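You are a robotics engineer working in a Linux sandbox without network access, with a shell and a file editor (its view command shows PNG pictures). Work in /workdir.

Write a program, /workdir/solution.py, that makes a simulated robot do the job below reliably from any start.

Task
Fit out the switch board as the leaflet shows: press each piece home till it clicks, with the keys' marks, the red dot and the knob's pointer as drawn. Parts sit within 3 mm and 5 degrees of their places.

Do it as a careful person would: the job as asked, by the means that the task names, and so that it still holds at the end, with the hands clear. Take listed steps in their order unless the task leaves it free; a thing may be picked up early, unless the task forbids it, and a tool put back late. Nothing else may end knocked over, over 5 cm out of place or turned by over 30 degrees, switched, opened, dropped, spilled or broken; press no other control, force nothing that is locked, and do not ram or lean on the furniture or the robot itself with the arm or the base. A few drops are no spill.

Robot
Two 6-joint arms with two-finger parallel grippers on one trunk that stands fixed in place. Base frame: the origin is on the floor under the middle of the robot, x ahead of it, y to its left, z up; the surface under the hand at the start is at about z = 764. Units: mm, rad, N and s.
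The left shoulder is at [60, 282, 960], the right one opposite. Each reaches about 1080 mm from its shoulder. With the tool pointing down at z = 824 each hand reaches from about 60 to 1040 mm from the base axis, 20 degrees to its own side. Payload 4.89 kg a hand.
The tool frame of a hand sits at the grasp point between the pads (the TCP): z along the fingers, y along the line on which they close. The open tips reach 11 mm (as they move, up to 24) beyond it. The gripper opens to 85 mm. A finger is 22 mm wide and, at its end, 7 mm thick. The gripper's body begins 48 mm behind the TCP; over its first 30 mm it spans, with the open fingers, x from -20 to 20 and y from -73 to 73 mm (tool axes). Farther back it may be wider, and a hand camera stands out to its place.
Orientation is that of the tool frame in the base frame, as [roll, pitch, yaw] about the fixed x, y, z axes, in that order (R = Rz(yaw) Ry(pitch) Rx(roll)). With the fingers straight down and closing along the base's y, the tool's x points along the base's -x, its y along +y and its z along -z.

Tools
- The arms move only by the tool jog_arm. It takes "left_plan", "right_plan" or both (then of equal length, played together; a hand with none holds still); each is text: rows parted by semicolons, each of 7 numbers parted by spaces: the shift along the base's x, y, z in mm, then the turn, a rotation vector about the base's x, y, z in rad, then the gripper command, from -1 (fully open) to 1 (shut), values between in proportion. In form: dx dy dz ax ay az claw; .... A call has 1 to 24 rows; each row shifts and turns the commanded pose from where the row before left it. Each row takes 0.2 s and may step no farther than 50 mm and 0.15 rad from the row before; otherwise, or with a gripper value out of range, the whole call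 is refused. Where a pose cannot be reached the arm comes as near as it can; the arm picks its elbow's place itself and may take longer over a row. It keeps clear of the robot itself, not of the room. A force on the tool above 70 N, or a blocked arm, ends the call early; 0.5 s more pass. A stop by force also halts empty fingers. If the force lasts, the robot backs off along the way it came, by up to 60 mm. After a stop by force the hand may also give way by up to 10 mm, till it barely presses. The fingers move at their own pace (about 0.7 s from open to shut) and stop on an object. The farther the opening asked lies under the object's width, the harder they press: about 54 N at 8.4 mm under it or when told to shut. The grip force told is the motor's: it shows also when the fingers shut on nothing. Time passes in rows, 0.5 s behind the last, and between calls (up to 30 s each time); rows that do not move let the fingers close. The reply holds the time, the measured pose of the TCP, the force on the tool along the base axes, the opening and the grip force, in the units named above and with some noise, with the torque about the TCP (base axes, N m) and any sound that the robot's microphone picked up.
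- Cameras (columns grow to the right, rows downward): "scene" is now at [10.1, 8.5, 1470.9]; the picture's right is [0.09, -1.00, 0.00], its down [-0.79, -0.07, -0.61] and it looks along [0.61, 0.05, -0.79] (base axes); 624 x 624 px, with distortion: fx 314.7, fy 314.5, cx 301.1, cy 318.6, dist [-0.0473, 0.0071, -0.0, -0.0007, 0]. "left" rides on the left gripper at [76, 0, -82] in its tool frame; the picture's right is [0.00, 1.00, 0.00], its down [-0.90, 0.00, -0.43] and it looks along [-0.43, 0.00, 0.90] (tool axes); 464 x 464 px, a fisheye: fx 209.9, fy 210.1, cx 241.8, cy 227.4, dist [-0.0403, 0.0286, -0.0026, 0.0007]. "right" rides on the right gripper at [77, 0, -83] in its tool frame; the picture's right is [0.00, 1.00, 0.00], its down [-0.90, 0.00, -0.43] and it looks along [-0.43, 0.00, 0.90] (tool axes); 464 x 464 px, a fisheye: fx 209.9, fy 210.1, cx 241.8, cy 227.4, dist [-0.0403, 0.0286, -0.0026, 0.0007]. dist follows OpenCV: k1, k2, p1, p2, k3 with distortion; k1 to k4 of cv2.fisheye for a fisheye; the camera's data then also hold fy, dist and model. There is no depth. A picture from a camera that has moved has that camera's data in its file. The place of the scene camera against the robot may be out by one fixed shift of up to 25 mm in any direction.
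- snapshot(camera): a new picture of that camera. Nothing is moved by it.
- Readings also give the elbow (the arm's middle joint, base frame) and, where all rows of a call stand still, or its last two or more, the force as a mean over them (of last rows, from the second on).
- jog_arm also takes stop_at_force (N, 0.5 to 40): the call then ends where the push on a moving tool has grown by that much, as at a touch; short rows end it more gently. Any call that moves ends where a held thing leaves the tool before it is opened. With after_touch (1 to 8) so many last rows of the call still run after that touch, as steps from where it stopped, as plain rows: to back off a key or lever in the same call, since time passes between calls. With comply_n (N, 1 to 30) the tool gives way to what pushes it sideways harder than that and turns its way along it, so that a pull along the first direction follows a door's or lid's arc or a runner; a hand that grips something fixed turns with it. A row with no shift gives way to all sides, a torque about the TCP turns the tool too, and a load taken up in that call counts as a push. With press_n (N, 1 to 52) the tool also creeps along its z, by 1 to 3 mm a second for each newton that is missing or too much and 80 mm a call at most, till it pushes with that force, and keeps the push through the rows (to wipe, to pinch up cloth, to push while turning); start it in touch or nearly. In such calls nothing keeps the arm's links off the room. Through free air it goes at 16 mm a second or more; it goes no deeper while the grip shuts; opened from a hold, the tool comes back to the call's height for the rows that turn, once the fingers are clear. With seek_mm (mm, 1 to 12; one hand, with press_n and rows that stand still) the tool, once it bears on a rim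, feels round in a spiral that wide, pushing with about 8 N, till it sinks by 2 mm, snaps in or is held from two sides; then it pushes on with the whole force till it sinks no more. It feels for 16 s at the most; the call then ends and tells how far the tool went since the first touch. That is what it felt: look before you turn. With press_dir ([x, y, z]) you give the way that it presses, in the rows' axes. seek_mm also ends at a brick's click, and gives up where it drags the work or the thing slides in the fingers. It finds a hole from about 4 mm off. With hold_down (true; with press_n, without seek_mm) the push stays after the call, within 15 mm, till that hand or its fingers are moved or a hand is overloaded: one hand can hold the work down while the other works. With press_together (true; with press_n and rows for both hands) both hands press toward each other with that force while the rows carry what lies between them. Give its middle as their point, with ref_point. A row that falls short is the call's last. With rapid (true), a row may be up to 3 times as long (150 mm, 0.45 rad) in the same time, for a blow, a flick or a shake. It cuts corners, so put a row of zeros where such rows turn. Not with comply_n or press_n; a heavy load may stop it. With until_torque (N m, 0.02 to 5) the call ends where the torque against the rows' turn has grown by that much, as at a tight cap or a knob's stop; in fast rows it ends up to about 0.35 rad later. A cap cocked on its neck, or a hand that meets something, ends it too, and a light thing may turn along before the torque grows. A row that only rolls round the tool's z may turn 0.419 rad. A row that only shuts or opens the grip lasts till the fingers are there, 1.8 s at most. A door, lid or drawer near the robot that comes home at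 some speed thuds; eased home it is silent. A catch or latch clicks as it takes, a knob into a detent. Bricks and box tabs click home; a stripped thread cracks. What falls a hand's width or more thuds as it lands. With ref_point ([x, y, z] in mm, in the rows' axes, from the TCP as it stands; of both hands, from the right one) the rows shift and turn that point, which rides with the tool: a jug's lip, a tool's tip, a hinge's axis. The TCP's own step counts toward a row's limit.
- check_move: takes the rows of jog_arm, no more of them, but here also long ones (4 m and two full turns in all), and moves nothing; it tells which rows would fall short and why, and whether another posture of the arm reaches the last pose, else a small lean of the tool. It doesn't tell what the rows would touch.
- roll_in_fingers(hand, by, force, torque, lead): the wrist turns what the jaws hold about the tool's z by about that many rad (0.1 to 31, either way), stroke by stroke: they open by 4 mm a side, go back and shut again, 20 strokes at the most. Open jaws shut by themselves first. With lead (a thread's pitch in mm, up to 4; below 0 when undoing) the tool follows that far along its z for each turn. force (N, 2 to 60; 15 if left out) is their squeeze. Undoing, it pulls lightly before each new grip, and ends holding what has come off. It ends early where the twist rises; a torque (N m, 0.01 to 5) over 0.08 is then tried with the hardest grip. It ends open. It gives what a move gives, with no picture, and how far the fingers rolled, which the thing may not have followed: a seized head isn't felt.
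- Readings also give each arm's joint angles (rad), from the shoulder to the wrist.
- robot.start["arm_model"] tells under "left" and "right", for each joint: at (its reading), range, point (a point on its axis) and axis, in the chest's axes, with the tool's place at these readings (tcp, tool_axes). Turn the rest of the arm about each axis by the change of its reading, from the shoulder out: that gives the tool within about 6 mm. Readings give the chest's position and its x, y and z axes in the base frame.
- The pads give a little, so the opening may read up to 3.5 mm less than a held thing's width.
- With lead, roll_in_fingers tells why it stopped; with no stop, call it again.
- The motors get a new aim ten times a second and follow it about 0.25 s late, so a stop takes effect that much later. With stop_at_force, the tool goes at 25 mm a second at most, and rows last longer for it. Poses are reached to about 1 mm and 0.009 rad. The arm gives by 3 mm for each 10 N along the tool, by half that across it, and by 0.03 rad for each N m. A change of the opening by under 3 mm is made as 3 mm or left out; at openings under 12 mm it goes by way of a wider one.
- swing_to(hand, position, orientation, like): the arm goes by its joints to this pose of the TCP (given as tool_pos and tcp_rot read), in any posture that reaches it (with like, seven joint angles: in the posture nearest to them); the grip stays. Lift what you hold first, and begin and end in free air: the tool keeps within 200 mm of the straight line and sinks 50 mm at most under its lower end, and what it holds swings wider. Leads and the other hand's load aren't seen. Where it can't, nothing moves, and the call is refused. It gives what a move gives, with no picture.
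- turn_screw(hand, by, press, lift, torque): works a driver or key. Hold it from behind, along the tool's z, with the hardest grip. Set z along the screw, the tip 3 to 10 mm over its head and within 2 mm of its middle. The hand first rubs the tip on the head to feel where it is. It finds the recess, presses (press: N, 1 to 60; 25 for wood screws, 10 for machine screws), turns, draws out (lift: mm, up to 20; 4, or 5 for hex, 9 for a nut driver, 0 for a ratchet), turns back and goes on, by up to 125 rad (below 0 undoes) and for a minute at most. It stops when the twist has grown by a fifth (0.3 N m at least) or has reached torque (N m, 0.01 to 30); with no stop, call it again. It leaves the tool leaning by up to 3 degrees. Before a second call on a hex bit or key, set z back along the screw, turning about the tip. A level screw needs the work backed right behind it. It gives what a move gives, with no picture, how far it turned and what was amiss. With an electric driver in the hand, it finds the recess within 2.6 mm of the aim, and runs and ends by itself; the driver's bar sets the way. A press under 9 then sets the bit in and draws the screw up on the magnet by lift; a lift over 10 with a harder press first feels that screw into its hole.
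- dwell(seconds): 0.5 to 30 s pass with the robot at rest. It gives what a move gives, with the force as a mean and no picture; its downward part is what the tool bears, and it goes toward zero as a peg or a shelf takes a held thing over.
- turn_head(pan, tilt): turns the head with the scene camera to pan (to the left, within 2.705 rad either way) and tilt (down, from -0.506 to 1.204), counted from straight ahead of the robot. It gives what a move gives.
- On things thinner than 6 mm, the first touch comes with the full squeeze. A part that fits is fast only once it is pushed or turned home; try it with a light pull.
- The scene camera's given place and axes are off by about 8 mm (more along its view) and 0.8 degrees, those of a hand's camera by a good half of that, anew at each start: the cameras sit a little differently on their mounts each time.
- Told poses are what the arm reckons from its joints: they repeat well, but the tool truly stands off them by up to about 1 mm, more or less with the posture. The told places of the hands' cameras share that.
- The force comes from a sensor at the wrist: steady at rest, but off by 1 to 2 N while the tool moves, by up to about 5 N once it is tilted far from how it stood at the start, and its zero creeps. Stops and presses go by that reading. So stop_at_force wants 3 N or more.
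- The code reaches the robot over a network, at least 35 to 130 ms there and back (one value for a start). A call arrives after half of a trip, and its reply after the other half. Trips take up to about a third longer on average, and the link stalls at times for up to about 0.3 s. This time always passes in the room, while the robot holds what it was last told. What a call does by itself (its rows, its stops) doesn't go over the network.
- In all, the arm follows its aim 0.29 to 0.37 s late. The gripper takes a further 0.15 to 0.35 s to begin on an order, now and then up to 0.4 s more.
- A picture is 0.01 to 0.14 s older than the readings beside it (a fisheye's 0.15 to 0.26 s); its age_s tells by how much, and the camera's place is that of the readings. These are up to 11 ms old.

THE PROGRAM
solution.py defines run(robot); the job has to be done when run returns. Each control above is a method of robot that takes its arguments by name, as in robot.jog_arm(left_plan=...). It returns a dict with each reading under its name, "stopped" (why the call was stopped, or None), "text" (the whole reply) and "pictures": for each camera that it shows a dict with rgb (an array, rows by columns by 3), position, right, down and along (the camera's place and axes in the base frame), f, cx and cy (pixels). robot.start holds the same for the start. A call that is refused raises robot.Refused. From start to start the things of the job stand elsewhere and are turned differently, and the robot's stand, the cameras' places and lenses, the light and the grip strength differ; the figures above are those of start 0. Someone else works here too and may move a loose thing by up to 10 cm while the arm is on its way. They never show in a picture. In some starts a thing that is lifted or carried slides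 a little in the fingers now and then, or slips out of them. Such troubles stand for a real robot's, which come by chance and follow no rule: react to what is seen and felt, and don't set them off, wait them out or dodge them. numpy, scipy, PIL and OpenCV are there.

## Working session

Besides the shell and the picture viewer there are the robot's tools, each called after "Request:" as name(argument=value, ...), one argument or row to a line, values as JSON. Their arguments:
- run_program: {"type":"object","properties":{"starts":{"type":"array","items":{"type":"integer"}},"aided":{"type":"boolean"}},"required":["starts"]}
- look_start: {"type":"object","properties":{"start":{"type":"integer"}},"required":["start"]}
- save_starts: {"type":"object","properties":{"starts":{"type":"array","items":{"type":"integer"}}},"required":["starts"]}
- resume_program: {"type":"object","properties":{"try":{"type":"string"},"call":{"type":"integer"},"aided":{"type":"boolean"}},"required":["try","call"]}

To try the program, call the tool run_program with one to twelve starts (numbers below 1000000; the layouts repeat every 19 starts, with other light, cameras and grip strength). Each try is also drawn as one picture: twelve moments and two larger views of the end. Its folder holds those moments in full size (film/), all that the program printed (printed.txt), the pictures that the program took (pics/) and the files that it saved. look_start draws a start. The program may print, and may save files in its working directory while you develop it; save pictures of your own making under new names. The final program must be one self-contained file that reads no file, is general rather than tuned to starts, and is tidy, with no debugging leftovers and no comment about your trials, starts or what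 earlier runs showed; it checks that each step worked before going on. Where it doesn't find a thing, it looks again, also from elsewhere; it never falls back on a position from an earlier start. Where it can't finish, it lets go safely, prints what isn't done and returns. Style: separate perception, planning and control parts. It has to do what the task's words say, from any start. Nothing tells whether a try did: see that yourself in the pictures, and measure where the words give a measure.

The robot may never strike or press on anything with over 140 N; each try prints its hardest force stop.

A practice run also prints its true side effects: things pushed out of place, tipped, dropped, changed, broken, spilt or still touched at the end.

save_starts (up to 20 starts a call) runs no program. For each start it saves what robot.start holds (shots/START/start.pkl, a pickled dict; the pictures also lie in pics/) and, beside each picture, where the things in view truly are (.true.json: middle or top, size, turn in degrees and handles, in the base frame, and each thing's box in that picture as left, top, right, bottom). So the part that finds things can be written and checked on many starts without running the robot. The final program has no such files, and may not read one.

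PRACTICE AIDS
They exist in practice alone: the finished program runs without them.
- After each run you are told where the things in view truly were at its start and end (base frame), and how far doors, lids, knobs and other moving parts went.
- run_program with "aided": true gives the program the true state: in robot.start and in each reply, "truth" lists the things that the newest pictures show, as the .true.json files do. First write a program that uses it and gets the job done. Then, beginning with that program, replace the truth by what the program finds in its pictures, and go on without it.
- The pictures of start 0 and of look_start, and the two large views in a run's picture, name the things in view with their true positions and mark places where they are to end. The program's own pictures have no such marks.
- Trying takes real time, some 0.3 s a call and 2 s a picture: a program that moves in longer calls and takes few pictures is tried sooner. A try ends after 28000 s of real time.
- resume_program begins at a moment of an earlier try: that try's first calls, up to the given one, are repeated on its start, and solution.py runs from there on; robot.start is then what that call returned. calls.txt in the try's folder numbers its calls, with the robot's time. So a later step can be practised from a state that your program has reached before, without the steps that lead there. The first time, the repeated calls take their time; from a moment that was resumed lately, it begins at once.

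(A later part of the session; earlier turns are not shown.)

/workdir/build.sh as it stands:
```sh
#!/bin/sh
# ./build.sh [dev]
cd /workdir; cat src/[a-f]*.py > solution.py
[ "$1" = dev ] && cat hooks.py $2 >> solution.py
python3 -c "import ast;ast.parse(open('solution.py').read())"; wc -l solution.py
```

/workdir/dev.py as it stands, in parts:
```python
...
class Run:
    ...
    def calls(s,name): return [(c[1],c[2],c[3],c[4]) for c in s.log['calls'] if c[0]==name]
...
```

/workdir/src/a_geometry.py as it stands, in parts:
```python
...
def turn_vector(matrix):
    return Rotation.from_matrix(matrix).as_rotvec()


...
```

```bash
method(Fitter, 'line_up', lambda s, r, *a: None if r is None else f'home {r[:3,3]} lean {np.degrees(angle_between(r[:3,2],-Z)):.1f}')
method(Fitter, 'hand_over', lambda s, r, *a: f'to {r.side}')
method(Fitter, 'lay_down', lambda s, r, *a: f'at {r}')
method(Fitter, 'push_in', lambda s, r, *a: 'PUSHED')
method(Fitter, 'fill', lambda s, r: f'======== {s.kind.name} {r}')
_move = Hand.move
def move(self, goal, *a, **k):
    try: _move(self, goal, *a, **k)
    except Setback:
        P('MOVE FAILED', self.side, self.tool[:3, 3], '->', goal[:3, 3], 'z', (goal[:3, 2] * 100).round(), 'x', (goal[:3, 0] * 100).round(), deg(self.tool, goal), self.arm.joints_for(goal, 0), self.rig.readings['text'][-300:].replace('\n', ' | ')); raise
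Hand.move = move
_sb = Setback.__init__
def _init(self, m, spot=None): _sb(self, m, spot); P('SETBACK', m, spot)
Setback.__init__ = _init
_si = Scout.__init__
def _sinit(self, rig): _si(self, rig); STATE.update(rig=rig, scout=self); LOG['start'] = {k: v for k, v in rig.robot.start.items() if k != 'pictures'}
Scout.__init__ = _sinit
_fi = Fitter.attempt
def _attempt(self):
    STATE['attempts'] = STATE.get('attempts', 0) + 1
    if STATE['attempts'] > 26: raise RuntimeError('too many attempts')
    P('ATTEMPT', self.kind.name); _fi(self)
Fitter.attempt = _attempt
_run = run
def run(robot):
    try: _run(robot)
    except Exception: P(traceback.format_exc()); raise
    finally: pickle.dump(LOG, open('log.pkl', 'wb')); P('cpu', time.process_time())
E
python3 - <<'E'
from ed import *
cut('dev.py','class Run:','def S(s)','''class Run:
    def __init__(s,name):
        s.dir=glob.glob(f'/workdir/runs/{name}')[0]; s.log=pickle.load(open(s.dir+'/log.pkl','rb')); s.cache={}
        s.files=sorted((f[:-4] for f in glob.glob(s.dir+'/pics/*t.png') if '/000_' not in f),key=lambda f:int(f.split('/')[-1].split('_')[0]))
    def view(s,i):
        if i not in s.cache:
            e=s.log['views'][i]; f=s.files[i]; assert f.endswith(e['side']); pic=json.load(open(f+'.json')); pic['rgb']=cv2.imread(f+'.png')[...,::-1]
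            v=View(pic,e['mount'],[(hand_shape(whole(g)),t) for g,t in e['hands']]); v.tag=i; v.call=e['call']; v.bench=s.unpack(e['bench'])
            if 'pose' in e: v.pose=e['pose']
            weigh_colours(v,v.bench)
            if len(s.cache)>30: s.cache.pop(next(iter(s.cache)))
            s.cache[i]=v
        return s.cache[i]
    def at(s,call): return s.view(next(i for i,e in enumerate(s.log['views']) if e['call']==call))
    def unpack(s,x):
        if isinstance(x,tuple) and isinstance(x[0],str):
            if x[0]=='view': return s.view(x[1])
            if x[0]=='kind': return KN[x[1]]
            if x[0]=='shape': return KN[x[1]].shape if x[1] in KN else globals()[x[1]]
            if x[0]=='sighting': return Sighting(KN[x[1]],x[2].copy())
            if x[0]=='bench':
                b=Bench(x[1],x[2]); b.loose=s.unpack(x[3]); b.filled=[SEATS[i] for i in x[4]]; return b
        if isinstance(x,list): return [s.unpack(y) for y in x]
        return x
    def call(s,name,n):
        c=next(c for c in s.log['calls'] if c[0]==name and c[1]==n); return s.unpack(c[2]),s.unpack(c[3])
    def calls(s,name): return [(c[1],c[2],c[3],c[4]) for c in s.log['calls'] if c[0]==name]
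    @property
    def arms(s): return [Kinematics(s.log['start'],x) for x in('left','right')]
''')
cut('dev.py','def survey(s):',None,'''LEAF={0:-24,1:42,2:15,3:-6,4:105,5:60,6:25,7:36,8:36,9:39,10:0,11:6,12:33,13:51,14:21,15:51,16:-85,17:30,18:36}
def survey(s):
    cal=pickle.load(open('/workdir/calib.pkl','rb')); log=pickle.load(open(f'/workdir/runs/007_start{s}/log.pkl','rb')); board=cal[s]['bleft']
    V=[View(v['pic'],cal[s][v['side']],[(hand_shape(whole(v['gap'])),v['tool'])]) for v in log['views']]
    bench=Bench(board,shifted(board,LEAF[s%19]*Y))
    for v in V: weigh_colours(v,bench)
    return V,bench
''')
sub('t_find.py','''    V=[View(v['pic'],cal[s][v['side']],[(hand_shape(whole(v['gap'])),v['tool'])]) for v in log['views']]
    for v in V: weigh_colours(v,board)
''','    V,bench=survey(s)\n')
sub('t_find.py','find_parts(V,board,(-270,200),(-360,360),KINDS)','find_parts(V,bench,(-270,220),(-350,350))')
sub('t_plan.py','B=Bench(board)','B=Bench(board,shifted(board,LEAF[s%19]*Y))')
sub('t_plan.py',"            print(line); B.loose.remove(x)","""            if m is not None:
                i=P.insertion(m.arm,m.hold) or (h:=P.hand_over(m.arm,m.hold)) and P.insertion(h.arm,h.hold)
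                if i:
                    hover=shifted(i.tool,56*Z); t=time.time(); L=lookout(B,P.other(i.arm),(x.kind.shape,hover@inverse(i.hold.grip)),[hover,i.tool],i.hold.width)
                    line+=f' look {None if L is None else (apply(L,CAMERA_IN_TOOL)-hover[:3,3]).round()} cam{i.tool[:2,0].round(1)} {time.time()-t:.1f}'
            print(line); B.loose.remove(x)""")
E
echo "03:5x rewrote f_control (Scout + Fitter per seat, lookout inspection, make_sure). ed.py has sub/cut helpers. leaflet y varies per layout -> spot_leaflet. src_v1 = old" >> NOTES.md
(python3 t_find.py 19 21 22 23 26 > o1.txt 2>&1 &  python3 t_find.py 27 30 32 35 36 > o2.txt 2>&1; wait); cat o1.txt o2.txt
```

```text
start 19 11 3.9 10.7
   ok  piano switch [-181.  281.  -32.] [ 0.1 -0.9  0. ] 78 78 m1425 fill1.52 sup0.64 leak0.11 mk0.00
start 21 11 3.4 10.1
   ok  china fuse [-139.   60.  -29.] [ 0.7 -0.2  0.6] 90 90 m1446 fill1.79 sup0.41 leak0.04 mk0.08
   ok  night lamp [-125.  -96.  -29.] [0.5 0.5 0.1] 86 88 m1394 fill1.56 sup0.49 leak0.01 mk0.00
   ok  fan knob [-130. -281.  -33.] [ 1.4  0.6 -1.2] 4 0 m590 fill0.89 sup0.68 leak0.00 mk0.31
start 22 11 3.3 10.4
   ok  piano switch [142. 238. -28.] [-0.  -0.  -0.2] 89 90 m1554 fill1.38 sup0.69 leak0.00 mk-0.05
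   ok  pilot lamp [-106.  240.  -21.] [-0.5  0.3  1.1] 1 0 m493 fill0.95 sup0.71 leak0.03 mk0.00
start 23 11 3.5 9.1
start 26 11 3.4 9.7
   ok  pilot lamp [-220.  219.  -34.] [-1.3 -1.9  1. ] 96 100 m432 fill0.88 sup0.53 leak0.06 mk0.00
start 27 11 3.8 11.5
   ok  china fuse [-208.   11.  -38.] [-1.  -0.9 -0.8] 88 90 m1041 fill0.79 sup0.72 leak0.00 mk0.23
   ok  pilot lamp [-124.  -56.  -28.] [ 0.5 -0.6  0.5] 89 90 m615 fill0.98 sup0.69 leak0.02 mk0.00
   ok  fan knob [-131. -167.  -31.] [ 0.5 -0.2  0.2] 0 0 m613 fill0.84 sup0.71 leak0.01 mk0.29
start 30 11 3.5 11.5
   ok  china fuse [-111.   81.  -29.] [-1.2 -0.8  0.2] 89 90 m1843 fill1.83 sup0.66 leak0.18 mk0.22
   ok  pilot lamp [-107.  241.  -22.] [-1.9  1.1  0.1] 0 0 m398 fill0.85 sup0.64 leak0.05 mk0.00
start 32 11 3.5 10.9
start 35 11 3.2 10.2
   ok  bell push [-173.  258.  -30.] [-0.4  0.1  0. ] 88 92 m873 fill0.79 sup0.59 leak0.00 mk0.16
   ok  pilot lamp [-105.  241.  -22.] [0.1 1.4 0.1] 0 0 m407 fill0.92 sup0.59 leak0.05 mk0.00
start 36 11 3.4 10.3
   ok  two-pin socket [  74. -306.  -23.] [-1.6 -1.6  0.8] 0 0 m3484 fill1.67 sup0.78 leak0.12 mk0.18
   BAD piano switch [ 160. -120.  -29.] [ 2.7 -2.3 -0.5] 71 90 m1274 fill1.67 sup0.45 leak0.05 mk0.00
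```

```bash
cd /workdir && (python3 t_plan.py 19 21 22 23 26 > o1.txt 2>&1 &  python3 t_plan.py 27 30 32 35 36 > o2.txt 2>&1; wait); sed -n 10,21p o1.txt | cut -c1-220; cat o1.txt o2.txt | grep -E "start|STAGE|NO PLAN|None|Error|cost [3-9]" | grep -v pilot | cut -c1-200; cat o1.txt o2.txt | grep -oE " t[0-9.]+ " | sort -t t -k2 -n | tail -3
```

```text
start 19
  piano switch    [  9. 139. -28.] tilt 78 t0.3 L cost 2.06 w44/58 firm 0.87 skew 0.00 toollean 0.00 lean 1.37 -> w24 firm 0.60 room 4.8 look [  0. 140.  51.] cam[-1.  0.] 0.0
  piano switch    [ 76. 296. -23.] tilt 0 t0.7 L cost 0.99 w44/58 firm 0.70 skew 0.00 toollean 0.00 lean 0.00 look [  -0. -142.   54.] cam[0. 1.] 0.0
  piano switch    [ 128. -127.  -28.] tilt 90 t1.6 R cost 2.76 w44/58 firm 0.96 skew 0.00 toollean 0.00 lean 1.57 -> w24 firm 0.60 room 11.0 look [   0. -140.   51.] cam[-1.  0.] 0.0
  piano switch    [-181.  281.  -32.] tilt 78 t0.6 L cost 2.17 w38/52 firm 0.72 skew 0.00 toollean 0.20 lean 1.36 -> w44 firm 0.61 room 4.6 look [  0. 140.  53.] cam[-0. -1.] 0.0
  bell push       [-20. 240. -23.] tilt 0 t0.6 L cost 0.94 w44/58 firm 0.70 skew 0.00 toollean 0.00 lean 0.00 look [  -0. -142.   54.] cam[0. 1.] 0.0
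  pilot lamp      [155. 259. -27.] tilt 89 t0.2 L cost 3.29 w18/32 firm 0.40 skew 0.00 toollean 0.00 lean 1.55 -> w21 firm 0.28 room 8.7 look [ 48. 132.  49.] cam[-0.9 -0.5] 0.0
  china fuse      [-154.   19.  -29.] tilt 90 t0.3 L cost 2.01 w44/58 firm 0.60 skew 0.00 toollean 0.00 lean 1.57 -> w13 firm 0.88 room 11.0 look [  0. 140.  47.] cam[-1.  0.] 0.0
  two-pin socket  [ 134. -216.  -23.] tilt 0 t0.6 R cost 0.44 w46/60 firm 0.99 skew 0.00 toollean 0.00 lean 0.00 look [ 59. 132.  52.] cam[-1.  0.] 0.0
  fan regulator   [-123.  -73.  -21.] tilt 0 t1.3 R cost 1.09 w46/60 firm 0.64 skew 0.00 toollean 0.00 lean 0.00 look [-138.   24.   56.] cam[0. 1.] 0.0
  fan knob        [ -52. -153.  -31.] tilt 0 t0.4 R cost 1.51 w26/40 firm 0.50 skew 0.00 toollean 0.00 lean 0.00 look [-48. 132.  59.] cam[-0.5  0.9] 0.0
  night lamp      [  80. -245.   -8.] tilt 2 t0.4 R cost 0.44 w34/48 firm 1.00 skew 0.00 toollean 0.04 lean 0.00 look [-90. 108.  65.] cam[-1.  0.] 0.0
start 19
start 21
start 22
start 23
  fan knob        [ 175. -279.  -35.] tilt 26 t2.3 R cost 5.44 w25/39 firm 0.29 skew 0.00 toollean 0.00 lean 0.46 STAGE
  night lamp      [  84. -302.  -28.] tilt 89 t1.1 R cost 3.93 w34/40 firm 0.29 skew 0.00 toollean 0.02 lean 1.57 -> w26 firm 0.34 room 4.3 look [   0. -140.   65.] cam[-0.  1.] 0.0
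start 26
  fan regulator   [ 173. -223.  -22.] tilt 18 t2.5 R cost 4.50 w46/60 firm 0.99 skew 0.00 toollean 0.12 lean 0.30 STAGE
start 27
start 30
  night lamp      [ 184. -248.  -34.] tilt 73 t1.2 R cost 5.54 w34/40 firm 0.69 skew 0.00 toollean 0.50 lean 0.77 STAGE
start 32
  fan regulator   [ 176. -260.  -23.] tilt 18 t1.3 R cost 4.42 w46/60 firm 1.00 skew 0.00 toollean 0.00 lean 0.32 STAGE
start 35
  piano switch    [141. 208. -28.] tilt 90 t1.9 L cost 4.59 w44/58 firm 0.81 skew 0.00 toollean 0.00 lean 1.57 STAGE
  night lamp      [  48. -203.  -28.] tilt 88 t0.5 R cost 4.87 w35/49 firm 0.15 skew 0.13 toollean 0.15 lean 1.44 -> w26 firm 0.34 room 3.0 look [   0. -140.   65.] cam[-0.  1.] 0.0
start 36
 t4.5 
 t5.0 
 t6.2 
```

```bash
cd /workdir && ./build.sh dev && python3 -m pyflakes solution.py 2>/dev/null | head
```

```text
2400 solution.py
```

Request:
run_program(
  starts=[38,42,45,49],
  aided=true,
)

```text
start 38: the program crashed; ended at 1071 s after 562 calls; force stops 0; side effects: none; picture: runs/012_start38/film.png
truly, at the start (base frame, mm): piano switch middle [818.0, 315.0, 789.0], turned -90.0 degrees; piano switch middle [752.0, 158.0, 784.0], turned 90.0 degrees; piano switch middle [870.0, -108.0, 784.0], turned 115.0 degrees; piano switch middle [562.0, 301.0, 780.0], turned -173.0 degrees; bell push middle [723.0, 260.0, 789.0], turned -90.0 degrees; china fuse middle [588.0, 38.0, 783.0], turned 111.0 degrees; pilot lamp middle [898.0, 279.0, 785.0], turned -48.0 degrees; fan regulator middle [620.0, -53.0, 791.0], turned 12.0 degrees; two-pin socket middle [877.0, -197.0, 788.0], turned 100.0 degrees; fan knob middle [690.0, -133.0, 781.0], turned -105.0 degrees; night lamp middle [823.0, -225.0, 802.0], turned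 -90.0 degrees; switch board middle [743.0, 20.0, 792.0], turned -90.0 degrees; switch parts board middle [743.0, 20.0, 776.0], turned -90.0 degrees
truly, at the end (base frame, mm): piano switch middle [779.0, 100.0, 813.0], turned -90.0 degrees; piano switch middle [779.0, 20.0, 813.0], turned -89.0 degrees; piano switch middle [779.0, -20.0, 813.0], turned -90.0 degrees; piano switch middle [779.0, 60.0, 813.0], turned -90.0 degrees; bell push middle [779.0, -60.0, 813.0], turned -90.0 degrees; china fuse middle [707.0, 108.0, 815.0], turned 91.0 degrees; pilot lamp middle [707.0, 68.0, 814.0], turned 85.0 degrees; fan regulator middle [620.0, -53.0, 791.0], turned 12.0 degrees; two-pin socket middle [877.0, -197.0, 788.0], turned 100.0 degrees; fan knob middle [690.0, -133.0, 781.0], turned -105.0 degrees; night lamp middle [823.0, -225.0, 802.0], turned -90.0 degrees; sponge middle [1080.0, -380.0, 780.0]; switch leaflet middle [1032.0, 4.0, 897.0], turned -89.0 degrees; rubber mallet middle [760.0, -450.0, 793.0], turned 6.0 degrees; switch board middle [743.0, 20.0, 792.0], turned -90.0 degrees; spray bottle middle [1080.0, -550.0, 899.0], turned -70.0 degrees
truly, parts that move: right tool box catch turns from 0 (shut) to 100 (open) degrees: 0 at the start, 0 to 0 on the way, 0 at the end; spray bottle trigger turns from 0 (shut) to 20 (open) degrees: -0 at the start, -0 to -0 on the way, -0 at the end
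Traceback (most recent call last):
  File "solution.py", line 2398, in run
    try: _run(robot)
         ~~~~^^^^^^^
  File "solution.py", line 2296, in run
    fit_out(scout, troubles)
    ~~~~~~~^^^^^^^^^^^^^^^^^
  File "solution.py", line 2289, in fit_out
    troubles[seat] = Fitter(scout, seat).fill()
                     ~~~~~~~~~~~~~~~~~~~~~~~~^^
  File "solution.py", line 2351, in g
    t = time.process_time(); r = f(self, *a, **k); line = show(self, r, *a, **k)
                                 ~^^^^^^^^^^^^^^^
  File "solution.py", line 2274, in fill
    self.attempt()
    ~~~~~~~~~~~~^^
  File "solution.py", line 2393, in _attempt
    if STATE['attempts'] > 26: raise RuntimeError('too many attempts')
                               ^^^^^^^^^^^^^^^^^^^^^^^^^^^^^^^^^^^^^^^
RuntimeError: too many attempts

start 42: the program crashed; ended at 696 s after 363 calls; force stops 0; side effects: none; picture: runs/012_start42/film.png
truly, at the start (base frame, mm): piano switch middle [818.0, 315.0, 789.0], turned -90.0 degrees; piano switch middle [884.0, 186.0, 784.0], turned -146.0 degrees; piano switch middle [889.0, 62.0, 784.0], turned -179.0 degrees; piano switch middle [886.0, 316.0, 784.0], turned -69.0 degrees; bell push middle [723.0, 260.0, 789.0], turned -90.0 degrees; china fuse middle [558.0, 37.0, 776.0], turned 172.0 degrees; pilot lamp middle [580.0, 301.0, 784.0], turned 79.0 degrees; fan regulator middle [589.0, -141.0, 791.0], turned -27.0 degrees; two-pin socket middle [568.0, -221.0, 786.0], turned 29.0 degrees; fan knob middle [918.0, -259.0, 778.0], turned -172.0 degrees; night lamp middle [827.0, -282.0, 784.0], turned 53.0 degrees; blue cloth middle [900.0, 495.0, 776.0], its own corners [[855.0, 543.0, 767.0], [851.0, 534.0, 773.0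], [835.0, 524.0, 773.0], [853.0, 542.0, 785.0]], 29% lying open; switch board middle [743.0, 20.0, 792.0], turned -90.0 degrees
truly, at the end (base frame, mm): piano switch middle [778.0, 100.0, 813.0], turned -90.0 degrees; piano switch middle [778.0, 60.0, 813.0], turned -90.0 degrees; piano switch middle [889.0, 62.0, 784.0], turned -179.0 degrees; piano switch middle [886.0, 316.0, 784.0], turned -69.0 degrees; bell push middle [723.0, 260.0, 789.0], turned -90.0 degrees; china fuse middle [558.0, 37.0, 776.0], turned 172.0 degrees; pilot lamp middle [514.0, 455.0, 777.0], turned 23.0 degrees; fan regulator middle [589.0, -141.0, 791.0], turned -27.0 degrees; two-pin socket middle [568.0, -221.0, 786.0], turned 28.0 degrees; fan knob middle [918.0, -259.0, 778.0], turned -171.0 degrees; night lamp middle [827.0, -282.0, 784.0], turned 53.0 degrees; right tool box catch middle [738.0, -627.0, 896.0], turned to 0.0 degrees (shut 0.0, open 100.0); yellow t-shirt middle [462.0, -750.0, 786.0], its own corners (two of the hem, then the upper outer ends) [[411.0, -773.0, 767.0], [466.0, -744.0, 766.0], [494.0, -812.0, 765.0], [418.0, -635.0, 765.0]], the middle of its top edge [507.0, -715.0, 766.0], 22% lying open
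truly, parts that move: right tool box catch turns from 0 (shut) to 100 (open) degrees: 0 at the start, 0 to 0 on the way, 0 at the end; spray bottle trigger turns from 0 (shut) to 20 (open) degrees: -0 at the start, -0 to -0 on the way, -0 at the end
Traceback (most recent call last):
  File "solution.py", line 2398, in run
    try: _run(robot)
         ~~~~^^^^^^^
  File "solution.py", line 2296, in run
    fit_out(scout, troubles)
    ~~~~~~~^^^^^^^^^^^^^^^^^
  File "solution.py", line 2289, in fit_out
    troubles[seat] = Fitter(scout, seat).fill()
                     ~~~~~~~~~~~~~~~~~~~~~~~~^^
  File "solution.py", line 2351, in g
    t = time.process_time(); r = f(self, *a, **k); line = show(self, r, *a, **k)
                                 ~^^^^^^^^^^^^^^^
  File "solution.py", line 2274, in fill
    self.attempt()
    ~~~~~~~~~~~~^^
  File "solution.py", line 2393, in _attempt
    if STATE['attempts'] > 26: raise RuntimeError('too many attempts')
                               ^^^^^^^^^^^^^^^^^^^^^^^^^^^^^^^^^^^^^^^
RuntimeError: too many attempts

start 45: the program crashed; ended at 1006 s after 570 calls; force stops 0; side effects: none; picture: runs/012_start45/film.png
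truly, at the start (base frame, mm): piano switch middle [779.0, 269.0, 784.0], turned 8.0 degrees; piano switch middle [798.0, 165.0, 784.0], turned 6.0 degrees; piano switch middle [786.0, 91.0, 784.0], turned 155.0 degrees; piano switch middle [623.0, 265.0, 789.0], turned 90.0 degrees; bell push middle [623.0, 210.0, 789.0], turned -90.0 degrees; china fuse middle [469.0, 11.0, 780.0], turned 180.0 degrees; pilot lamp middle [423.0, 190.0, 777.0], turned 39.0 degrees; fan regulator middle [816.0, -253.0, 790.0], turned -111.0 degrees; two-pin socket middle [505.0, -289.0, 788.0], turned 24.0 degrees; fan knob middle [469.0, -187.0, 778.0], turned -70.0 degrees; night lamp middle [559.0, -220.0, 784.0], turned -83.0 degrees; switch board middle [643.0, -30.0, 792.0], turned -90.0 degrees; switch parts board middle [643.0, -30.0, 776.0], turned -90.0 degrees
truly, at the end (base frame, mm): piano switch middle [679.0, 10.0, 813.0], turned -90.0 degrees; piano switch middle [798.0, 165.0, 784.0], turned 6.0 degrees; piano switch middle [679.0, -30.0, 813.0], turned -90.0 degrees; piano switch middle [679.0, 50.0, 813.0], turned -90.0 degrees; bell push middle [679.0, -110.0, 813.0], turned -90.0 degrees; china fuse middle [607.0, 58.0, 815.0], turned 91.0 degrees; pilot lamp middle [607.0, 18.0, 814.0], turned -1.0 degrees; fan regulator middle [607.0, -36.0, 815.0], turned -90.0 degrees; two-pin socket middle [607.0, -106.0, 813.0], turned 91.0 degrees; fan knob middle [607.0, -36.0, 832.0], turned -88.0 degrees; night lamp middle [559.0, -219.0, 784.0], turned -83.0 degrees; switch leaflet middle [946.0, 8.0, 897.0], turned -90.0 degrees; switch board middle [643.0, -30.0, 792.0], turned -90.0 degrees; switch parts board middle [643.0, -30.0, 776.0], turned -90.0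 degrees; right tool box catch middle [638.0, -677.0, 896.0], turned to 0.0 degrees (shut 0.0, open 100.0); teal cloth middle [935.0, 439.0, 785.0], its own corners [[965.0, 456.0, 767.0], [1000.0, 376.0, 776.0], [894.0, 320.0, 769.0], [901.0, 537.0, 770.0]], 30% lying open
truly, parts that move: right tool box catch turns from 0 (shut) to 100 (open) degrees: 0 at the start, 0 to 0 on the way, 0 at the end; spray bottle trigger turns from 0 (shut) to 20 (open) degrees: -0 at the start, -0 to -0 on the way, -0 at the end
Traceback (most recent call last):
  File "solution.py", line 2398, in run
    try: _run(robot)
         ~~~~^^^^^^^
  File "solution.py", line 2296, in run
    fit_out(scout, troubles)
    ~~~~~~~^^^^^^^^^^^^^^^^^
  File "solution.py", line 2289, in fit_out
    troubles[seat] = Fitter(scout, seat).fill()
                     ~~~~~~~~~~~~~~~~~~~~~~~~^^
  File "solution.py", line 2351, in g
    t = time.process_time(); r = f(self, *a, **k); line = show(self, r, *a, **k)
                                 ~^^^^^^^^^^^^^^^
  File "solution.py", line 2274, in fill
    self.attempt()
    ~~~~~~~~~~~~^^
  File "solution.py", line 2393, in _attempt
    if STATE['attempts'] > 26: raise RuntimeError('too many attempts')
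                               ^^^^^^^^^^^^^^^^^^^^^^^^^^^^^^^^^^^^^^^
RuntimeError: too many attempts

start 49: the program ran to its end; ended at 925 s after 510 calls; force stops 0; side effects: none; picture: runs/012_start49/film.png
truly, at the start (base frame, mm): piano switch middle [718.0, 315.0, 789.0], turned -90.0 degrees; piano switch middle [772.0, 151.0, 784.0], turned 84.0 degrees; piano switch middle [803.0, -30.0, 784.0], turned 4.0 degrees; piano switch middle [623.0, 315.0, 789.0], turned 90.0 degrees; bell push middle [816.0, 327.0, 782.0], turned -30.0 degrees; china fuse middle [533.0, 102.0, 783.0], turned -10.0 degrees; pilot lamp middle [538.0, 260.0, 790.0], turned -90.0 degrees; fan regulator middle [511.0, -146.0, 791.0], turned 126.0 degrees; two-pin socket middle [694.0, -278.0, 788.0], turned -90.0 degrees; fan knob middle [675.0, -171.0, 781.0], turned -55.0 degrees; night lamp middle [826.0, -228.0, 779.0], turned -123.0 degrees; blue cloth middle [800.0, 495.0, 776.0], its own corners [[755.0, 543.0, 767.0], [751.0, 534.0, 773.0], [735.0, 524.0, 773.0], [753.0, 542.0, 785.0]], 29% lying open; switch board middle [643.0, 20.0, 792.0], turned -90.0 degrees; switch parts board middle [643.0, 20.0, 776.0], turned -90.0 degrees; teal cloth middle [935.0, 488.0, 785.0], its own corners [[965.0, 506.0, 767.0], [1000.0, 426.0, 776.0], [894.0, 369.0, 769.0], [901.0, 587.0, 770.0]], 30% lying open; white side panel middle [752.0, 757.0, 871.0], turned -77.0 degrees
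truly, at the end (base frame, mm): piano switch middle [678.0, 60.0, 813.0], turned -90.0 degrees; piano switch middle [678.0, -20.0, 813.0], turned -90.0 degrees; piano switch middle [678.0, 20.0, 813.0], turned -90.0 degrees; piano switch middle [678.0, 100.0, 813.0], turned -90.0 degrees; bell push middle [678.0, -60.0, 813.0], turned -90.0 degrees; china fuse middle [606.0, 108.0, 815.0], turned 91.0 degrees; pilot lamp middle [606.0, 68.0, 814.0], turned -86.0 degrees; fan regulator middle [606.0, 14.0, 815.0], turned -90.0 degrees; two-pin socket middle [606.0, -56.0, 813.0], turned -90.0 degrees; fan knob middle [606.0, 14.0, 832.0], turned -89.0 degrees; night lamp middle [606.0, -57.0, 844.0], turned 90.0 degrees; right tool box catch middle [638.0, -627.0, 896.0], turned to 0.0 degrees (shut 0.0, open 100.0); rubber mallet middle [660.0, -450.0, 793.0], turned 6.0 degrees; yellow t-shirt middle [362.0, -750.0, 786.0], its own corners (two of the hem, then the upper outer ends) [[311.0, -773.0, 767.0], [366.0, -744.0, 766.0], [394.0, -812.0, 765.0], [318.0, -635.0, 765.0]], the middle of its top edge [407.0, -715.0, 766.0], 22% lying open; blue cloth middle [800.0, 495.0, 776.0], its own corners [[755.0, 543.0, 767.0], [751.0, 534.0, 773.0], [735.0, 524.0, 773.0], [753.0, 542.0, 785.0]], 29% lying open; tool box lid middle [750.0, -737.0, 930.0], turned to -0.0 degrees (shut 0.0, open 105.0)
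truly, parts that move: right tool box catch turns from 0 (shut) to 100 (open) degrees: 0 at the start, 0 to 0 on the way, 0 at the end; tool box lid turns from 0 (shut) to 105 (open) degrees: -0 at the start, -0 to -0 on the way, -0 at the end; spray bottle trigger turns from 0 (shut) to 20 (open) degrees: -0 at the start, -0 to -0 on the way, -0 at the end; left tool box catch turns from 0 (shut) to 100 (open) degrees: 0 at the start, 0 to 0 on the way, 0 at the end
```

```bash
cd /workdir; for s in 38 42 45 49; do echo "== $s"; grep -E "SETBACK|=====|MOVE FAILED|cpu|PUSHED" runs/012_start$s/trace.txt | cut -c1-150 | awk '{k=$0; sub(/^\[[^]]*\]/,"",k); sub(/\[.*/,"",k); if(k!=p) print; else n++; p=k} END{print n" repeats"}'; done
```

```text
== 38
[ 140 #83] fill ======== piano switch None (5.4s)
[ 226 #126] fill ======== piano switch None (7.2s)
[ 321 #175] fill ======== piano switch None (7.9s)
[ 399 #216] fill ======== piano switch None (6.3s)
[ 449 #244] fill ======== bell push None (4.0s)
[ 449 #244] SETBACK there is no room to grip it [897.2 279.3 784.9]
[ 540 #296] fill ======== pilot lamp None (6.0s)
[ 554 #303] SETBACK it is not where it was [587.3  38.  783.5]
[ 679 #372] push_in PUSHED (0.1s)
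[ 695 #379] fill ======== china fuse None (10.5s)
[ 695 #379] SETBACK there is no room to grip it [ 876.2 -197.3  789.1]
[ 876 #467] fill ======== two-pin socket there is no room to grip it (28.0s)
[ 876 #467] SETBACK there is no room to grip it [619.5 -52.7 791.8]
[1052 #551] fill ======== fan regulator there is no room to grip it (40.5s)
[1052 #551] SETBACK there is no room to grip it [ 876.2 -197.4  790.2]
[1071 #562] cpu 138.341155602
14 repeats
== 42
[ 148 #84] fill ======== piano switch None (5.4s)
[ 246 #129] fill ======== piano switch None (4.8s)
[ 246 #129] SETBACK there is no room to grip it [884.9 315.8 784. ]
[ 399 #209] fill ======== piano switch there is no room to grip it (28.4s)
[ 399 #209] SETBACK there is no room to grip it [885.4 315.9 783.8]
[ 544 #286] fill ======== piano switch there is no room to grip it (32.8s)
[ 544 #286] SETBACK there is no room to grip it [722.5 259.7 788.5]
[ 696 #363] fill ======== bell push there is no room to grip it (41.3s)
[ 696 #363] cpu 131.095689994
21 repeats
== 45
[ 146 #85] fill ======== piano switch None (5.3s)
[ 227 #129] fill ======== piano switch None (4.1s)
[ 309 #174] fill ======== piano switch None (4.6s)
[ 309 #174] SETBACK there is no room to grip it [796.8 163.9 784.2]
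[ 440 #254] fill ======== piano switch there is no room to grip it (19.1s)
[ 487 #282] fill ======== bell push None (4.6s)
[ 559 #323] fill ======== pilot lamp None (3.4s)
[ 676 #383] push_in PUSHED (0.1s)
[ 692 #390] fill ======== china fuse None (5.7s)
[ 746 #420] fill ======== two-pin socket None (4.3s)
[ 796 #446] fill ======== fan regulator None (6.7s)
[ 840 #473] fill ======== fan knob None (4.3s)
[ 840 #473] SETBACK there is no room to grip it [ 559.  -219.3  784.4]
[ 992 #560] fill ======== night lamp there is no room to grip it (21.2s)
[ 992 #560] SETBACK there is no room to grip it [796.8 163.9 784.2]
[1006 #570] cpu 104.992484071
14 repeats
== 49
[ 144 #84] fill ======== piano switch None (5.5s)
[ 192 #112] fill ======== piano switch None (5.3s)
[ 272 #156] fill ======== piano switch None (4.4s)
[ 351 #199] fill ======== piano switch None (5.1s)
[ 440 #245] fill ======== bell push None (4.0s)
[ 499 #282] fill ======== pilot lamp None (6.6s)
[ 590 #335] push_in PUSHED (0.0s)
[ 606 #342] fill ======== china fuse None (4.5s)
[ 663 #374] fill ======== two-pin socket None (4.0s)
[ 720 #403] fill ======== fan regulator None (5.6s)
[ 766 #430] fill ======== fan knob None (3.5s)
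[ 795 #444] SETBACK the other hand cannot take it None
[ 915 #506] fill ======== night lamp None (19.9s)
[ 925 #510] cpu 86.433623972
 repeats
```

```bash
cd /workdir && sed -n 1,95p runs/012_start49/trace.txt | cut -c1-175
```

```text
[  27 #16] calibrate [-4.1 -2.8  5.2] [643.4  20.9 811.6] 0.47 e0.17 (0.2s)
[  64 #42] calibrate [-0.2  0.9 14.1] [643.5  19.6 812.7] -0.04 e0.14 (0.2s)
[  77 #54] find_parts :
        two-pin socket [ 693.9 -278.4  789.3] tilt0 yaw0 m5371 f1.87 s0.89 l0.00 k0.30 ERR[-0.1 -0.4  1.3] t0 y0
        fan regulator [ 511.  -146.3  791.8] tilt0 yaw-144 m4570 f1.63 s0.83 l0.00 k0.36 ERR[-0.  -0.3  0.8] t0 y-0
        china fuse [533.7 102.7 782.5] tilt94 yaw80 m2204 f1.91 s0.70 l0.08 k0.21 ERR[ 0.7  0.7 -0.5] t4 y0
        piano switch [804.1 -28.3 782.9] tilt90 yaw94 m1957 f1.59 s0.65 l0.05 k0.12 ERR[ 1.1  1.7 -1.1] t0 y0
        piano switch [772.2 152.3 784. ] tilt88 yaw174 m1928 f1.57 s0.68 l0.01 k0.10 ERR[0.2 1.3 0. ] t-2 y0
        piano switch [622.  314.9 789.6] tilt0 yaw-180 m1585 f1.62 s0.58 l0.04 k0.23 ERR[-1.  -0.1  0.6] t0 y0
        night lamp [ 825.5 -228.8  780.3] tilt72 yaw146 m1509 f1.41 s0.77 l0.00 k0.00 ERR[-0.5 -0.8  1.3] t-2 y0
        piano switch [717.1 315.4 789.6] tilt0 yaw-0 m1508 f1.63 s0.56 l0.06 k0.22 ERR[-0.9  0.4  0.6] t0 y-0
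        bell push [815.7 328.  781.5] tilt91 yaw-42 m1210 f1.27 s0.55 l0.04 k0.00 ERR[-0.3  1.  -0.5] t-2 y0
        fan knob [ 675.3 -171.3  782.9] tilt0 yaw34 m872 f1.08 s0.81 l0.00 k0.30 ERR[ 0.3 -0.3  1.9] t0 y-1
        pilot lamp [537.1 261.3 790.7] tilt0 yaw3 m469 f1.11 s0.58 l0.02 k0.00 ERR[-0.9  1.3  0.7] t0 y0 (11.1s)
[  77 #54] ATTEMPT piano switch
[  77 #54] pick piano switch [772.2 152.3 784. ] L cost2.38 w38/52 firm0.54 skew0.00 lean1.57 toollean0.03 at[773.8 167.8 805.2] (0.7s)
[  77 #54] pick piano switch [804.1 -28.3 782.9] R cost2.09 w44/58 firm0.90 skew0.00 lean1.57 toollean0.02 at[799.6 -29.  799.2] (0.2s)
[  77 #54] pick piano switch [622.  314.9 789.6] L cost0.89 w44/58 firm0.70 skew0.00 lean0.00 toollean0.00 at[622.  313.4 812.3] (0.6s)
[  77 #54] pick piano switch [717.1 315.4 789.6] L cost0.94 w44/58 firm0.70 skew0.00 lean0.00 toollean0.00 at[717.1 316.9 812.3] (0.6s)
[  99 #59] find_parts :
        piano switch [622.8 315.5 789.6] tilt0 yaw-180 m1921 f1.67 s0.68 l0.07 k0.34 ERR[-0.2  0.5  0.6] t0 y0 (0.6s)
[  99 #59] pick piano switch [622.8 315.5 789.6] L cost0.89 w44/58 firm0.70 skew0.00 lean0.00 toollean0.00 at[622.8 314.  812.4] (0.6s)
[ 104 #63] refine [-0.  -0.1 -0. ] [-0.  -0.  -0.2] ERR[-0.3  0.3  0.6] t0 y0 (0.1s)
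[ 110 #65] feel left touch=False off [-0.5 -0.4  0.3] F[0.2 0.  0.9] (0.0s)
[ 112 #66] shut left gap 43.9 F[ 0.  -0.1  3.3] (0.0s)
[ 123 #70] lookout [   0.  -140.4   77.6]
[ 128 #74] track_board [ 0.8  1.4 -0.5] 0.47 s0.93 n338 (0.0s)
[ 128 #74] track_board [-0.7 -1.8  0.7] -0.02 s0.93 n412 (0.0s)
[ 128 #74] find_held piano switch [679.5 101.9 868.8] tilt2 yaw-0 m1500 f1.14 s0.66 l0.06 k0.33 ERR[0.5 1.9 0.8] t1 y1 slid [ 0.9  0.4 -0.2] [0.4 1.2 0.2] (0.2s)
[ 128 #74] line_up home [679.  102.8 836. ] lean 1.8 (0.8s)
[ 134 #76] feel left touch=True off [0.2 0.3 2.3] F[0.3 0.6 1.9] (0.0s)
[ 135 #77] press 24 {'comply_n': 6} [679.4 102.9 837.9] F[-5.5  2.4 24. ] gap43.9 (0.0s)
[ 137 #78] call ['heard: snap'] None (0.0s)
[ 137 #78] press 33 {'comply_n': 6} [679.2 103.  836.6] F[-3.6  0.  31.1] gap43.9 (0.0s)
[ 139 #79] press 2 {} [678.8 103.5 836.7] F[ 0.1 -0.4  1.3] gap43.9 (0.0s)
[ 144 #84] track_board [-0.   0.3  0.1] 0.67 s0.87 n439 (0.0s)
[ 144 #84] track_board [-0.9 -1.3  0.6] 0.15 s0.95 n371 (0.0s)
[ 144 #84] find_seated piano switch [679.4 101.7 813.5] tilt0 yaw1 m1712 f1.61 s0.63 l0.00 k0.25 ERR[0.4 0.7 0.5] t0 y1 off [0.1 0.  0.3] (0.1s)
[ 144 #84] fill ======== piano switch None (5.5s)
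[ 144 #84] ATTEMPT piano switch
[ 144 #84] pick piano switch [772.2 152.3 784. ] L cost2.38 w38/52 firm0.54 skew0.00 lean1.57 toollean0.03 at[773.8 167.8 805.2] (1.2s)
[ 144 #84] pick piano switch [804.1 -28.3 782.9] R cost2.11 w38/52 firm0.80 skew0.00 lean1.57 toollean0.02 at[819.  -27.6 798.5] (0.3s)
[ 144 #84] pick piano switch [717.1 315.4 789.6] L cost0.94 w44/58 firm0.70 skew0.00 lean0.00 toollean0.00 at[717.1 316.9 812.3] (0.6s)
[ 154 #89] find_parts :
        piano switch [718.6 316.1 789.2] tilt0 yaw1 m1881 f1.69 s0.65 l0.05 k0.30 ERR[0.6 1.1 0.2] t0 y1 (0.6s)
[ 154 #89] pick piano switch [718.6 316.1 789.2] L cost0.94 w44/58 firm0.70 skew0.00 lean0.00 toollean0.00 at[718.6 317.6 811.9] (0.6s)
[ 160 #93] refine [-0.1  0.1 -0. ] [ 0. -0. -0.] ERR[0.5 1.1 0.2] t0 y1 (0.1s)
[ 165 #95] feel left touch=False off [0.  0.4 0.4] F[0.2 0.4 1. ] (0.0s)
[ 168 #96] shut left gap 43.9 F[-0.7  0.4  1.5] (0.0s)
[ 173 #99] lookout [   0.  -140.4   77.6]
[ 177 #102] track_board [-0.  -0.1 -0.3] 0.65 s0.93 n316 (0.0s)
[ 177 #102] track_board [-0.8 -1.2  0.9] 0.14 s0.95 n431 (0.0s)
[ 177 #102] find_held piano switch [680.2  61.5 868.7] tilt1 yaw0 m1216 f0.91 s0.68 l0.05 k0.32 ERR[1.2 0.5 0.7] t1 y0 slid [-0.4  0.8  0.2] [-0.1 -0.9  0.2] (0.2s)
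[ 177 #102] line_up home [679.   63.5 835.5] lean 1.0 (0.7s)
[ 182 #104] feel left touch=True off [ 0.2 -0.2  1.6] F[1.  0.3 2.2] (0.0s)
[ 184 #105] press 24 {'comply_n': 6} [679.3  63.  836.6] F[-4.7  3.  24.3] gap43.9 (0.0s)
[ 186 #106] call ['heard: snap'] None (0.0s)
[ 186 #106] press 33 {'comply_n': 6} [679.1  63.5 835.4] F[-4.3  3.3 31.9] gap43.9 (0.0s)
[ 188 #107] press 2 {} [678.8  63.5 835.5] F[ 2.6 -1.1  1.5] gap43.9 (0.0s)
[ 192 #112] track_board [-0.6  0.2 -0. ] 0.73 s0.93 n395 (0.0s)
[ 192 #112] track_board [-0.5 -1.2  0.8] 0.21 s0.94 n402 (0.0s)
[ 192 #112] find_seated piano switch [679.2  61.9 813.3] tilt0 yaw1 m1616 f1.51 s0.64 l0.00 k0.25 ERR[1.2 0.9 0.3] t0 y1 off [0.1 0.1 0.3] (0.1s)
[ 192 #112] fill ======== piano switch None (5.3s)
[ 192 #112] ATTEMPT piano switch
[ 192 #112] pick piano switch [772.2 152.3 784. ] L cost2.19 w38/52 firm0.68 skew0.00 lean1.57 toollean0.03 at[773.8 167.7 803.7] (0.6s)
[ 192 #112] pick piano switch [804.1 -28.3 782.9] R cost2.11 w38/52 firm0.80 skew0.00 lean1.57 toollean0.02 at[819.  -27.6 798.5] (0.3s)
[ 204 #119] find_parts :
        piano switch [803.8 -30.6 784.1] tilt90 yaw94 m1951 f1.74 s0.73 l0.03 k0.00 ERR[ 0.8 -0.6  0.1] t0 y0 (0.6s)
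[ 204 #119] pick piano switch [803.8 -30.6 784.1] R cost2.05 w38/52 firm0.85 skew0.00 lean1.57 toollean0.00 at[818.8 -29.6 798.2] (0.2s)
[ 210 #123] refine [0.  0.3 0. ] [-0.   0.  -0.2] ERR[ 0.9 -0.3  0.1] t0 y0 (0.1s)
[ 215 #125] feel right touch=False off [ 0.3  0.1 -0.1] F[0.  0.4 1.4] (0.0s)
[ 217 #126] shut right gap 38.0 F[0.  0.5 1.5] (0.0s)
[ 232 #134] find_held piano switch [403.7   8.7 859.7] tilt47 yaw0 m1575 f1.26 s0.57 l0.00 k0.36 ERR[ 0.7 -0.3 -0.3] t-1 y0 slid [-0.6 -0.2  2.8] [ 0.3 -2.3  0.2] (0.2s)
[ 237 #136] feel left touch=False off [ 0.1  0.9 -0.5] F[2.9 0.7 1.2] (0.0s)
[ 239 #137] shut left gap 43.9 F[2.8 2.1 1.1] (0.0s)
[ 243 #139] hand_over to left (0.7s)
[ 250 #142] lookout [  -0.  -140.4   77.6]
[ 255 #146] track_board [-1.  -0.5  0.2] 0.75 s0.92 n356 (0.0s)
[ 255 #146] track_board [ 0.3 -0.9  0.6] 0.19 s0.95 n409 (0.0s)
[ 255 #146] find_held piano switch [679.8  21.7 870.5] tilt0 yaw1 m-42 f-0.04 s0.66 l0.05 k0.00 ERR[-0.2  0.7  0.5] t-1 y0 slid [-0.   0.1 -1.4] [ 0.2 -0.2 -0.1] (0.2s)
[ 255 #146] line_up home [678.9  22.3 835.4] lean 0.3 (0.8s)
[ 261 #148] feel left touch=True off [0.5 0.3 2. ] F[ 0.2 -0.1  1.5] (0.0s)
[ 263 #149] press 24 {'comply_n': 6} [679.4  22.5 837. ] F[-5.9  3.  25.1] gap43.9 (0.0s)
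[ 265 #150] call ['heard: snap'] None (0.0s)
[ 265 #150] press 33 {'comply_n': 6} [679.1  22.3 836.1] F[-4.7  1.  32.3] gap43.9 (0.0s)
[ 266 #151] press 2 {} [679.1  22.4 836.1] F[ 2.7 -3.2  2.1] gap43.9 (0.0s)
[ 272 #156] track_board [-0.1 -0.1 -0. ] 0.79 s0.93 n361 (0.0s)
[ 272 #156] track_board [ 0.4 -0.8  0.5] 0.25 s0.95 n382 (0.0s)
[ 272 #156] find_seated piano switch [678.8  21.3 813.5] tilt0 yaw1 m1099 f1.32 s0.63 l0.20 k0.22 ERR[-0.2  0.3  0.5] t0 y1 off [ 0.2 -0.   0.3] (0.1s)
[ 272 #156] fill ======== piano switch None (4.4s)
[ 272 #156] ATTEMPT piano switch
[ 272 #156] pick piano switch [772.2 152.3 784. ] L cost2.38 w38/52 firm0.54 skew0.00 lean1.57 toollean0.03 at[773.8 167.8 805.2] (1.4s)
[ 281 #161] find_parts :
        piano switch [772.  151.8 784.3] tilt90 yaw174 m1904 f1.71 s0.67 l0.03 k0.10 ERR[0.  0.8 0.3] t-0 y0 (0.4s)
[ 281 #161] pick piano switch [772.  151.8 784.3] L cost2.17 w38/52 firm0.68 skew0.00 lean1.57 toollean0.00 at[773.6 166.7 804.4] (0.4s)
```

```bash
cd /workdir && cat > t_a.py <<'E'
from dev import *
for s in (38,42,45,49):
    R=Run(f'012_start{s}'); print(s)
    for n,a,r,t in R.calls('track_board')[::6]:
        if r is not None: print('  ',n,r[:3,3].round(1),np.degrees(turn_vector(r[:3,:3])).round(2))
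E
python3 t_a.py | head -60; grep -n -B3 -A12 "SETBACK" runs/012_start42/trace.txt | head -50 | cut -c1-170
```

```text
38
   73 [742.4  20.7 812.7] [-0.   -0.    0.01]
   126 [742.2  20.  812.9] [ 0.    0.   -0.09]
   175 [743.1  19.4 813. ] [0.01 0.   0.11]
   234 [742.9  19.7 812.5] [0.01 0.01 0.3 ]
   287 [743.   20.1 812.6] [0.01 0.01 0.22]
   359 [742.5  19.9 812.8] [0.01 0.01 0.08]
   409 [742.8  20.1 812.6] [0.02 0.   0.27]
   481 [742.7  20.1 812.5] [0.02 0.   0.33]
   553 [742.8  20.5 812.6] [ 0.02 -0.    0.25]
42
   73 [742.4  19.7 811.9] [ 0.    0.   -0.08]
   129 [742.5  19.1 812.5] [-0.    0.02  0.05]
   178 [742.2  19.7 811.8] [0.   0.02 0.1 ]
   244 [742.   19.4 811.6] [0.01 0.02 0.07]
   310 [742.1  19.5 811.8] [0.01 0.02 0.07]
45
   74 [641.8 -30.2 811.9] [ 0.   0.  -0.1]
   129 [642.6 -29.3 812.2] [0.   0.   0.33]
   179 [641.7 -29.9 811.6] [0.01 0.   0.02]
   245 [641.8 -29.9 811.6] [0.   0.   0.01]
   314 [641.  -30.2 811.9] [ 0.    0.01 -0.11]
   370 [641.4 -29.9 811.7] [-0.    0.   -0.27]
   420 [641.6 -30.1 811.5] [-0.    0.   -0.12]
   464 [640.9 -30.  812.1] [-0.  -0.  -0.1]
   514 [641.6 -30.5 811.8] [-0.   -0.   -0.08]
49
   74 [644.3  21.  812.2] [-0.    0.    0.47]
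   112 [643.6  21.4 812. ] [-0.01  0.    0.73]
   189 [643.   20.1 812.8] [-0.01  0.01  0.24]
   245 [642.3  19.4 813.2] [-0.01  0.01 -0.1 ]
   282 [642.5  21.2 812.1] [-0.01  0.01  0.46]
   342 [642.6  21.2 811.9] [-0.01  0.01  0.51]
   393 [642.6  19.5 812.8] [-0.    0.01 -0.04]
   430 [642.4  19.8 813. ] [-0.    0.01 -0.07]
   506 [642.5  20.1 812.2] [-0.    0.01 -0.04]
70-[ 246 #129] ATTEMPT piano switch
71-[ 246 #129] pick piano switch [884.9 315.8 784. ] None None (0.4s)
72-[ 246 #129] pick piano switch [885.  315.7 784. ] None None (0.4s)
73:[ 246 #129] SETBACK there is no room to grip it [884.9 315.8 784. ]
74-[ 262 #134] track_board [-0.7  0.5 -0.7] 0.15 s0.92 n440 (0.0s)
75-[ 271 #142] find_parts :
76-        piano switch [885.4 315.8 783.8] tilt90 yaw21 m2337 f1.72 s0.73 l0.00 k0.21 ERR[-0.6 -0.2 -0.2] t-0 y0
77-        bell push [722.8 259.9 788.7] tilt0 yaw-0 m1314 f1.25 s0.72 l0.00 k0.38 ERR[-0.2 -0.1 -0.3] t0 y-0 (1.9s)
78-[ 271 #142] ATTEMPT piano switch
79-[ 271 #142] pick piano switch [885.4 315.8 783.8] None None (0.4s)
80-[ 271 #142] pick piano switch [884.9 315.8 784. ] None None (0.4s)
81:[ 271 #142] SETBACK there is no room to grip it [885.4 315.8 783.8]
82-[ 282 #145] track_board [ 0.1 -0.  -0.1] 0.01 s0.94 n441 (0.0s)
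83-[ 291 #153] find_parts :
84-        piano switch [885.3 315.9 784.8] tilt87 yaw21 m2084 f1.64 s0.69 l0.00 k0.22 ERR[-0.7 -0.1  0.8] t-3 y0 (1.3s)
85-[ 291 #153] ATTEMPT piano switch
86-[ 291 #153] pick piano switch [885.4 315.8 783.8] None None (0.4s)
87-[ 291 #153] pick piano switch [885.3 315.9 784.8] None None (0.4s)
88:[ 291 #153] SETBACK there is no room to grip it [885.4 315.8 783.8]
89-[ 302 #156] track_board [ 0.2 -0.1  0.3] 0.04 s0.93 n441 (0.0s)
90-[ 311 #164] find_parts :
91-        piano switch [885.3 315.8 784. ] tilt90 yaw21 m1886 f1.62 s0.76 l0.00 k0.00 ERR[-0.7 -0.2 -0. ] t-0 y0 (1.4s)
92-[ 311 #164] ATTEMPT piano switch
93-[ 311 #164] pick piano switch [885.4 315.8 783.8] None None (0.4s)
94-[ 311 #164] pick piano switch [885.3 315.9 784.8] None None (0.5s)
95:[ 311 #164] SETBACK there is no room to grip it [885.4 315.8 783.8]
96-[ 322 #167] track_board [-0.2  0.1 -0.3] 0.09 s0.93 n439 (0.0s)
97-[ 331 #175] find_parts :
98-        piano switch [885.5 315.8 783.7] tilt90 yaw21 m2183 f1.58 s0.73 l0.00 k0.22 ERR[-0.5 -0.2 -0.3] t-0 y0
99-        bell push [722.6 259.8 788.6] tilt0 yaw-0 m1577 f1.23 s0.70 l0.00 k0.43 ERR[-0.4 -0.2 -0.4] t0 y-0 (2.1s)
100-[ 331 #175] ATTEMPT piano switch
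101-[ 331 #175] pick piano switch [885.4 315.8 783.8] None None (0.5s)
102-[ 331 #175] pick piano switch [885.5 315.8 783.7] None None (0.6s)
103:[ 331 #175] SETBACK there is no room to grip it [885.4 315.8 783.8]
104-[ 343 #178] track_board [0.2 0.  0.1] 0.10 s0.94 n441 (0.0s)
105-[ 352 #186] find_parts :
106-        piano switch [885.4 315.9 783.8] tilt90 yaw21 m2393 f1.75 s0.75 l0.00 k0.20 ERR[-0.6 -0.1 -0.2] t-0 y0
107-        bell push [722.6 259.8 788.7] tilt0 yaw0 m1252 f1.27 s0.72 l0.01 k0.38 ERR[-0.4 -0.2 -0.3] t0 y0 (2.0s)
108-[ 352 #186] ATTEMPT piano switch
109-[ 352 #186] pick piano switch [885.4 315.9 783.8] None None (0.6s)
110-[ 352 #186] pick piano switch [885.4 315.8 783.8] None None (0.5s)
111:[ 352 #186] SETBACK there is no room to grip it [885.4 315.9 783.8]
112-[ 363 #189] track_board [-0.1 -0.2 -0.1] 0.06 s0.93 n441 (0.0s)
113-[ 372 #197] find_parts :
114-        piano switch [885.5 315.9 783.7] tilt90 yaw21 m1829 f1.62 s0.72 l0.01 k0.00 ERR[-0.5 -0.1 -0.3] t-0 y0 (1.5s)
115-[ 372 #197] ATTEMPT piano switch
116-[ 372 #197] pick piano switch [885.4 315.9 783.8] None None (0.5s)
117-[ 372 #197] pick piano switch [885.4 315.8 783.8] None None (0.5s)
118:[ 372 #197] SETBACK there is no room to grip it [885.4 315.9 783.8]
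119-[ 382 #200] track_board [-0.   0.5  0.1] 0.08 s0.93 n441 (0.0s)
```

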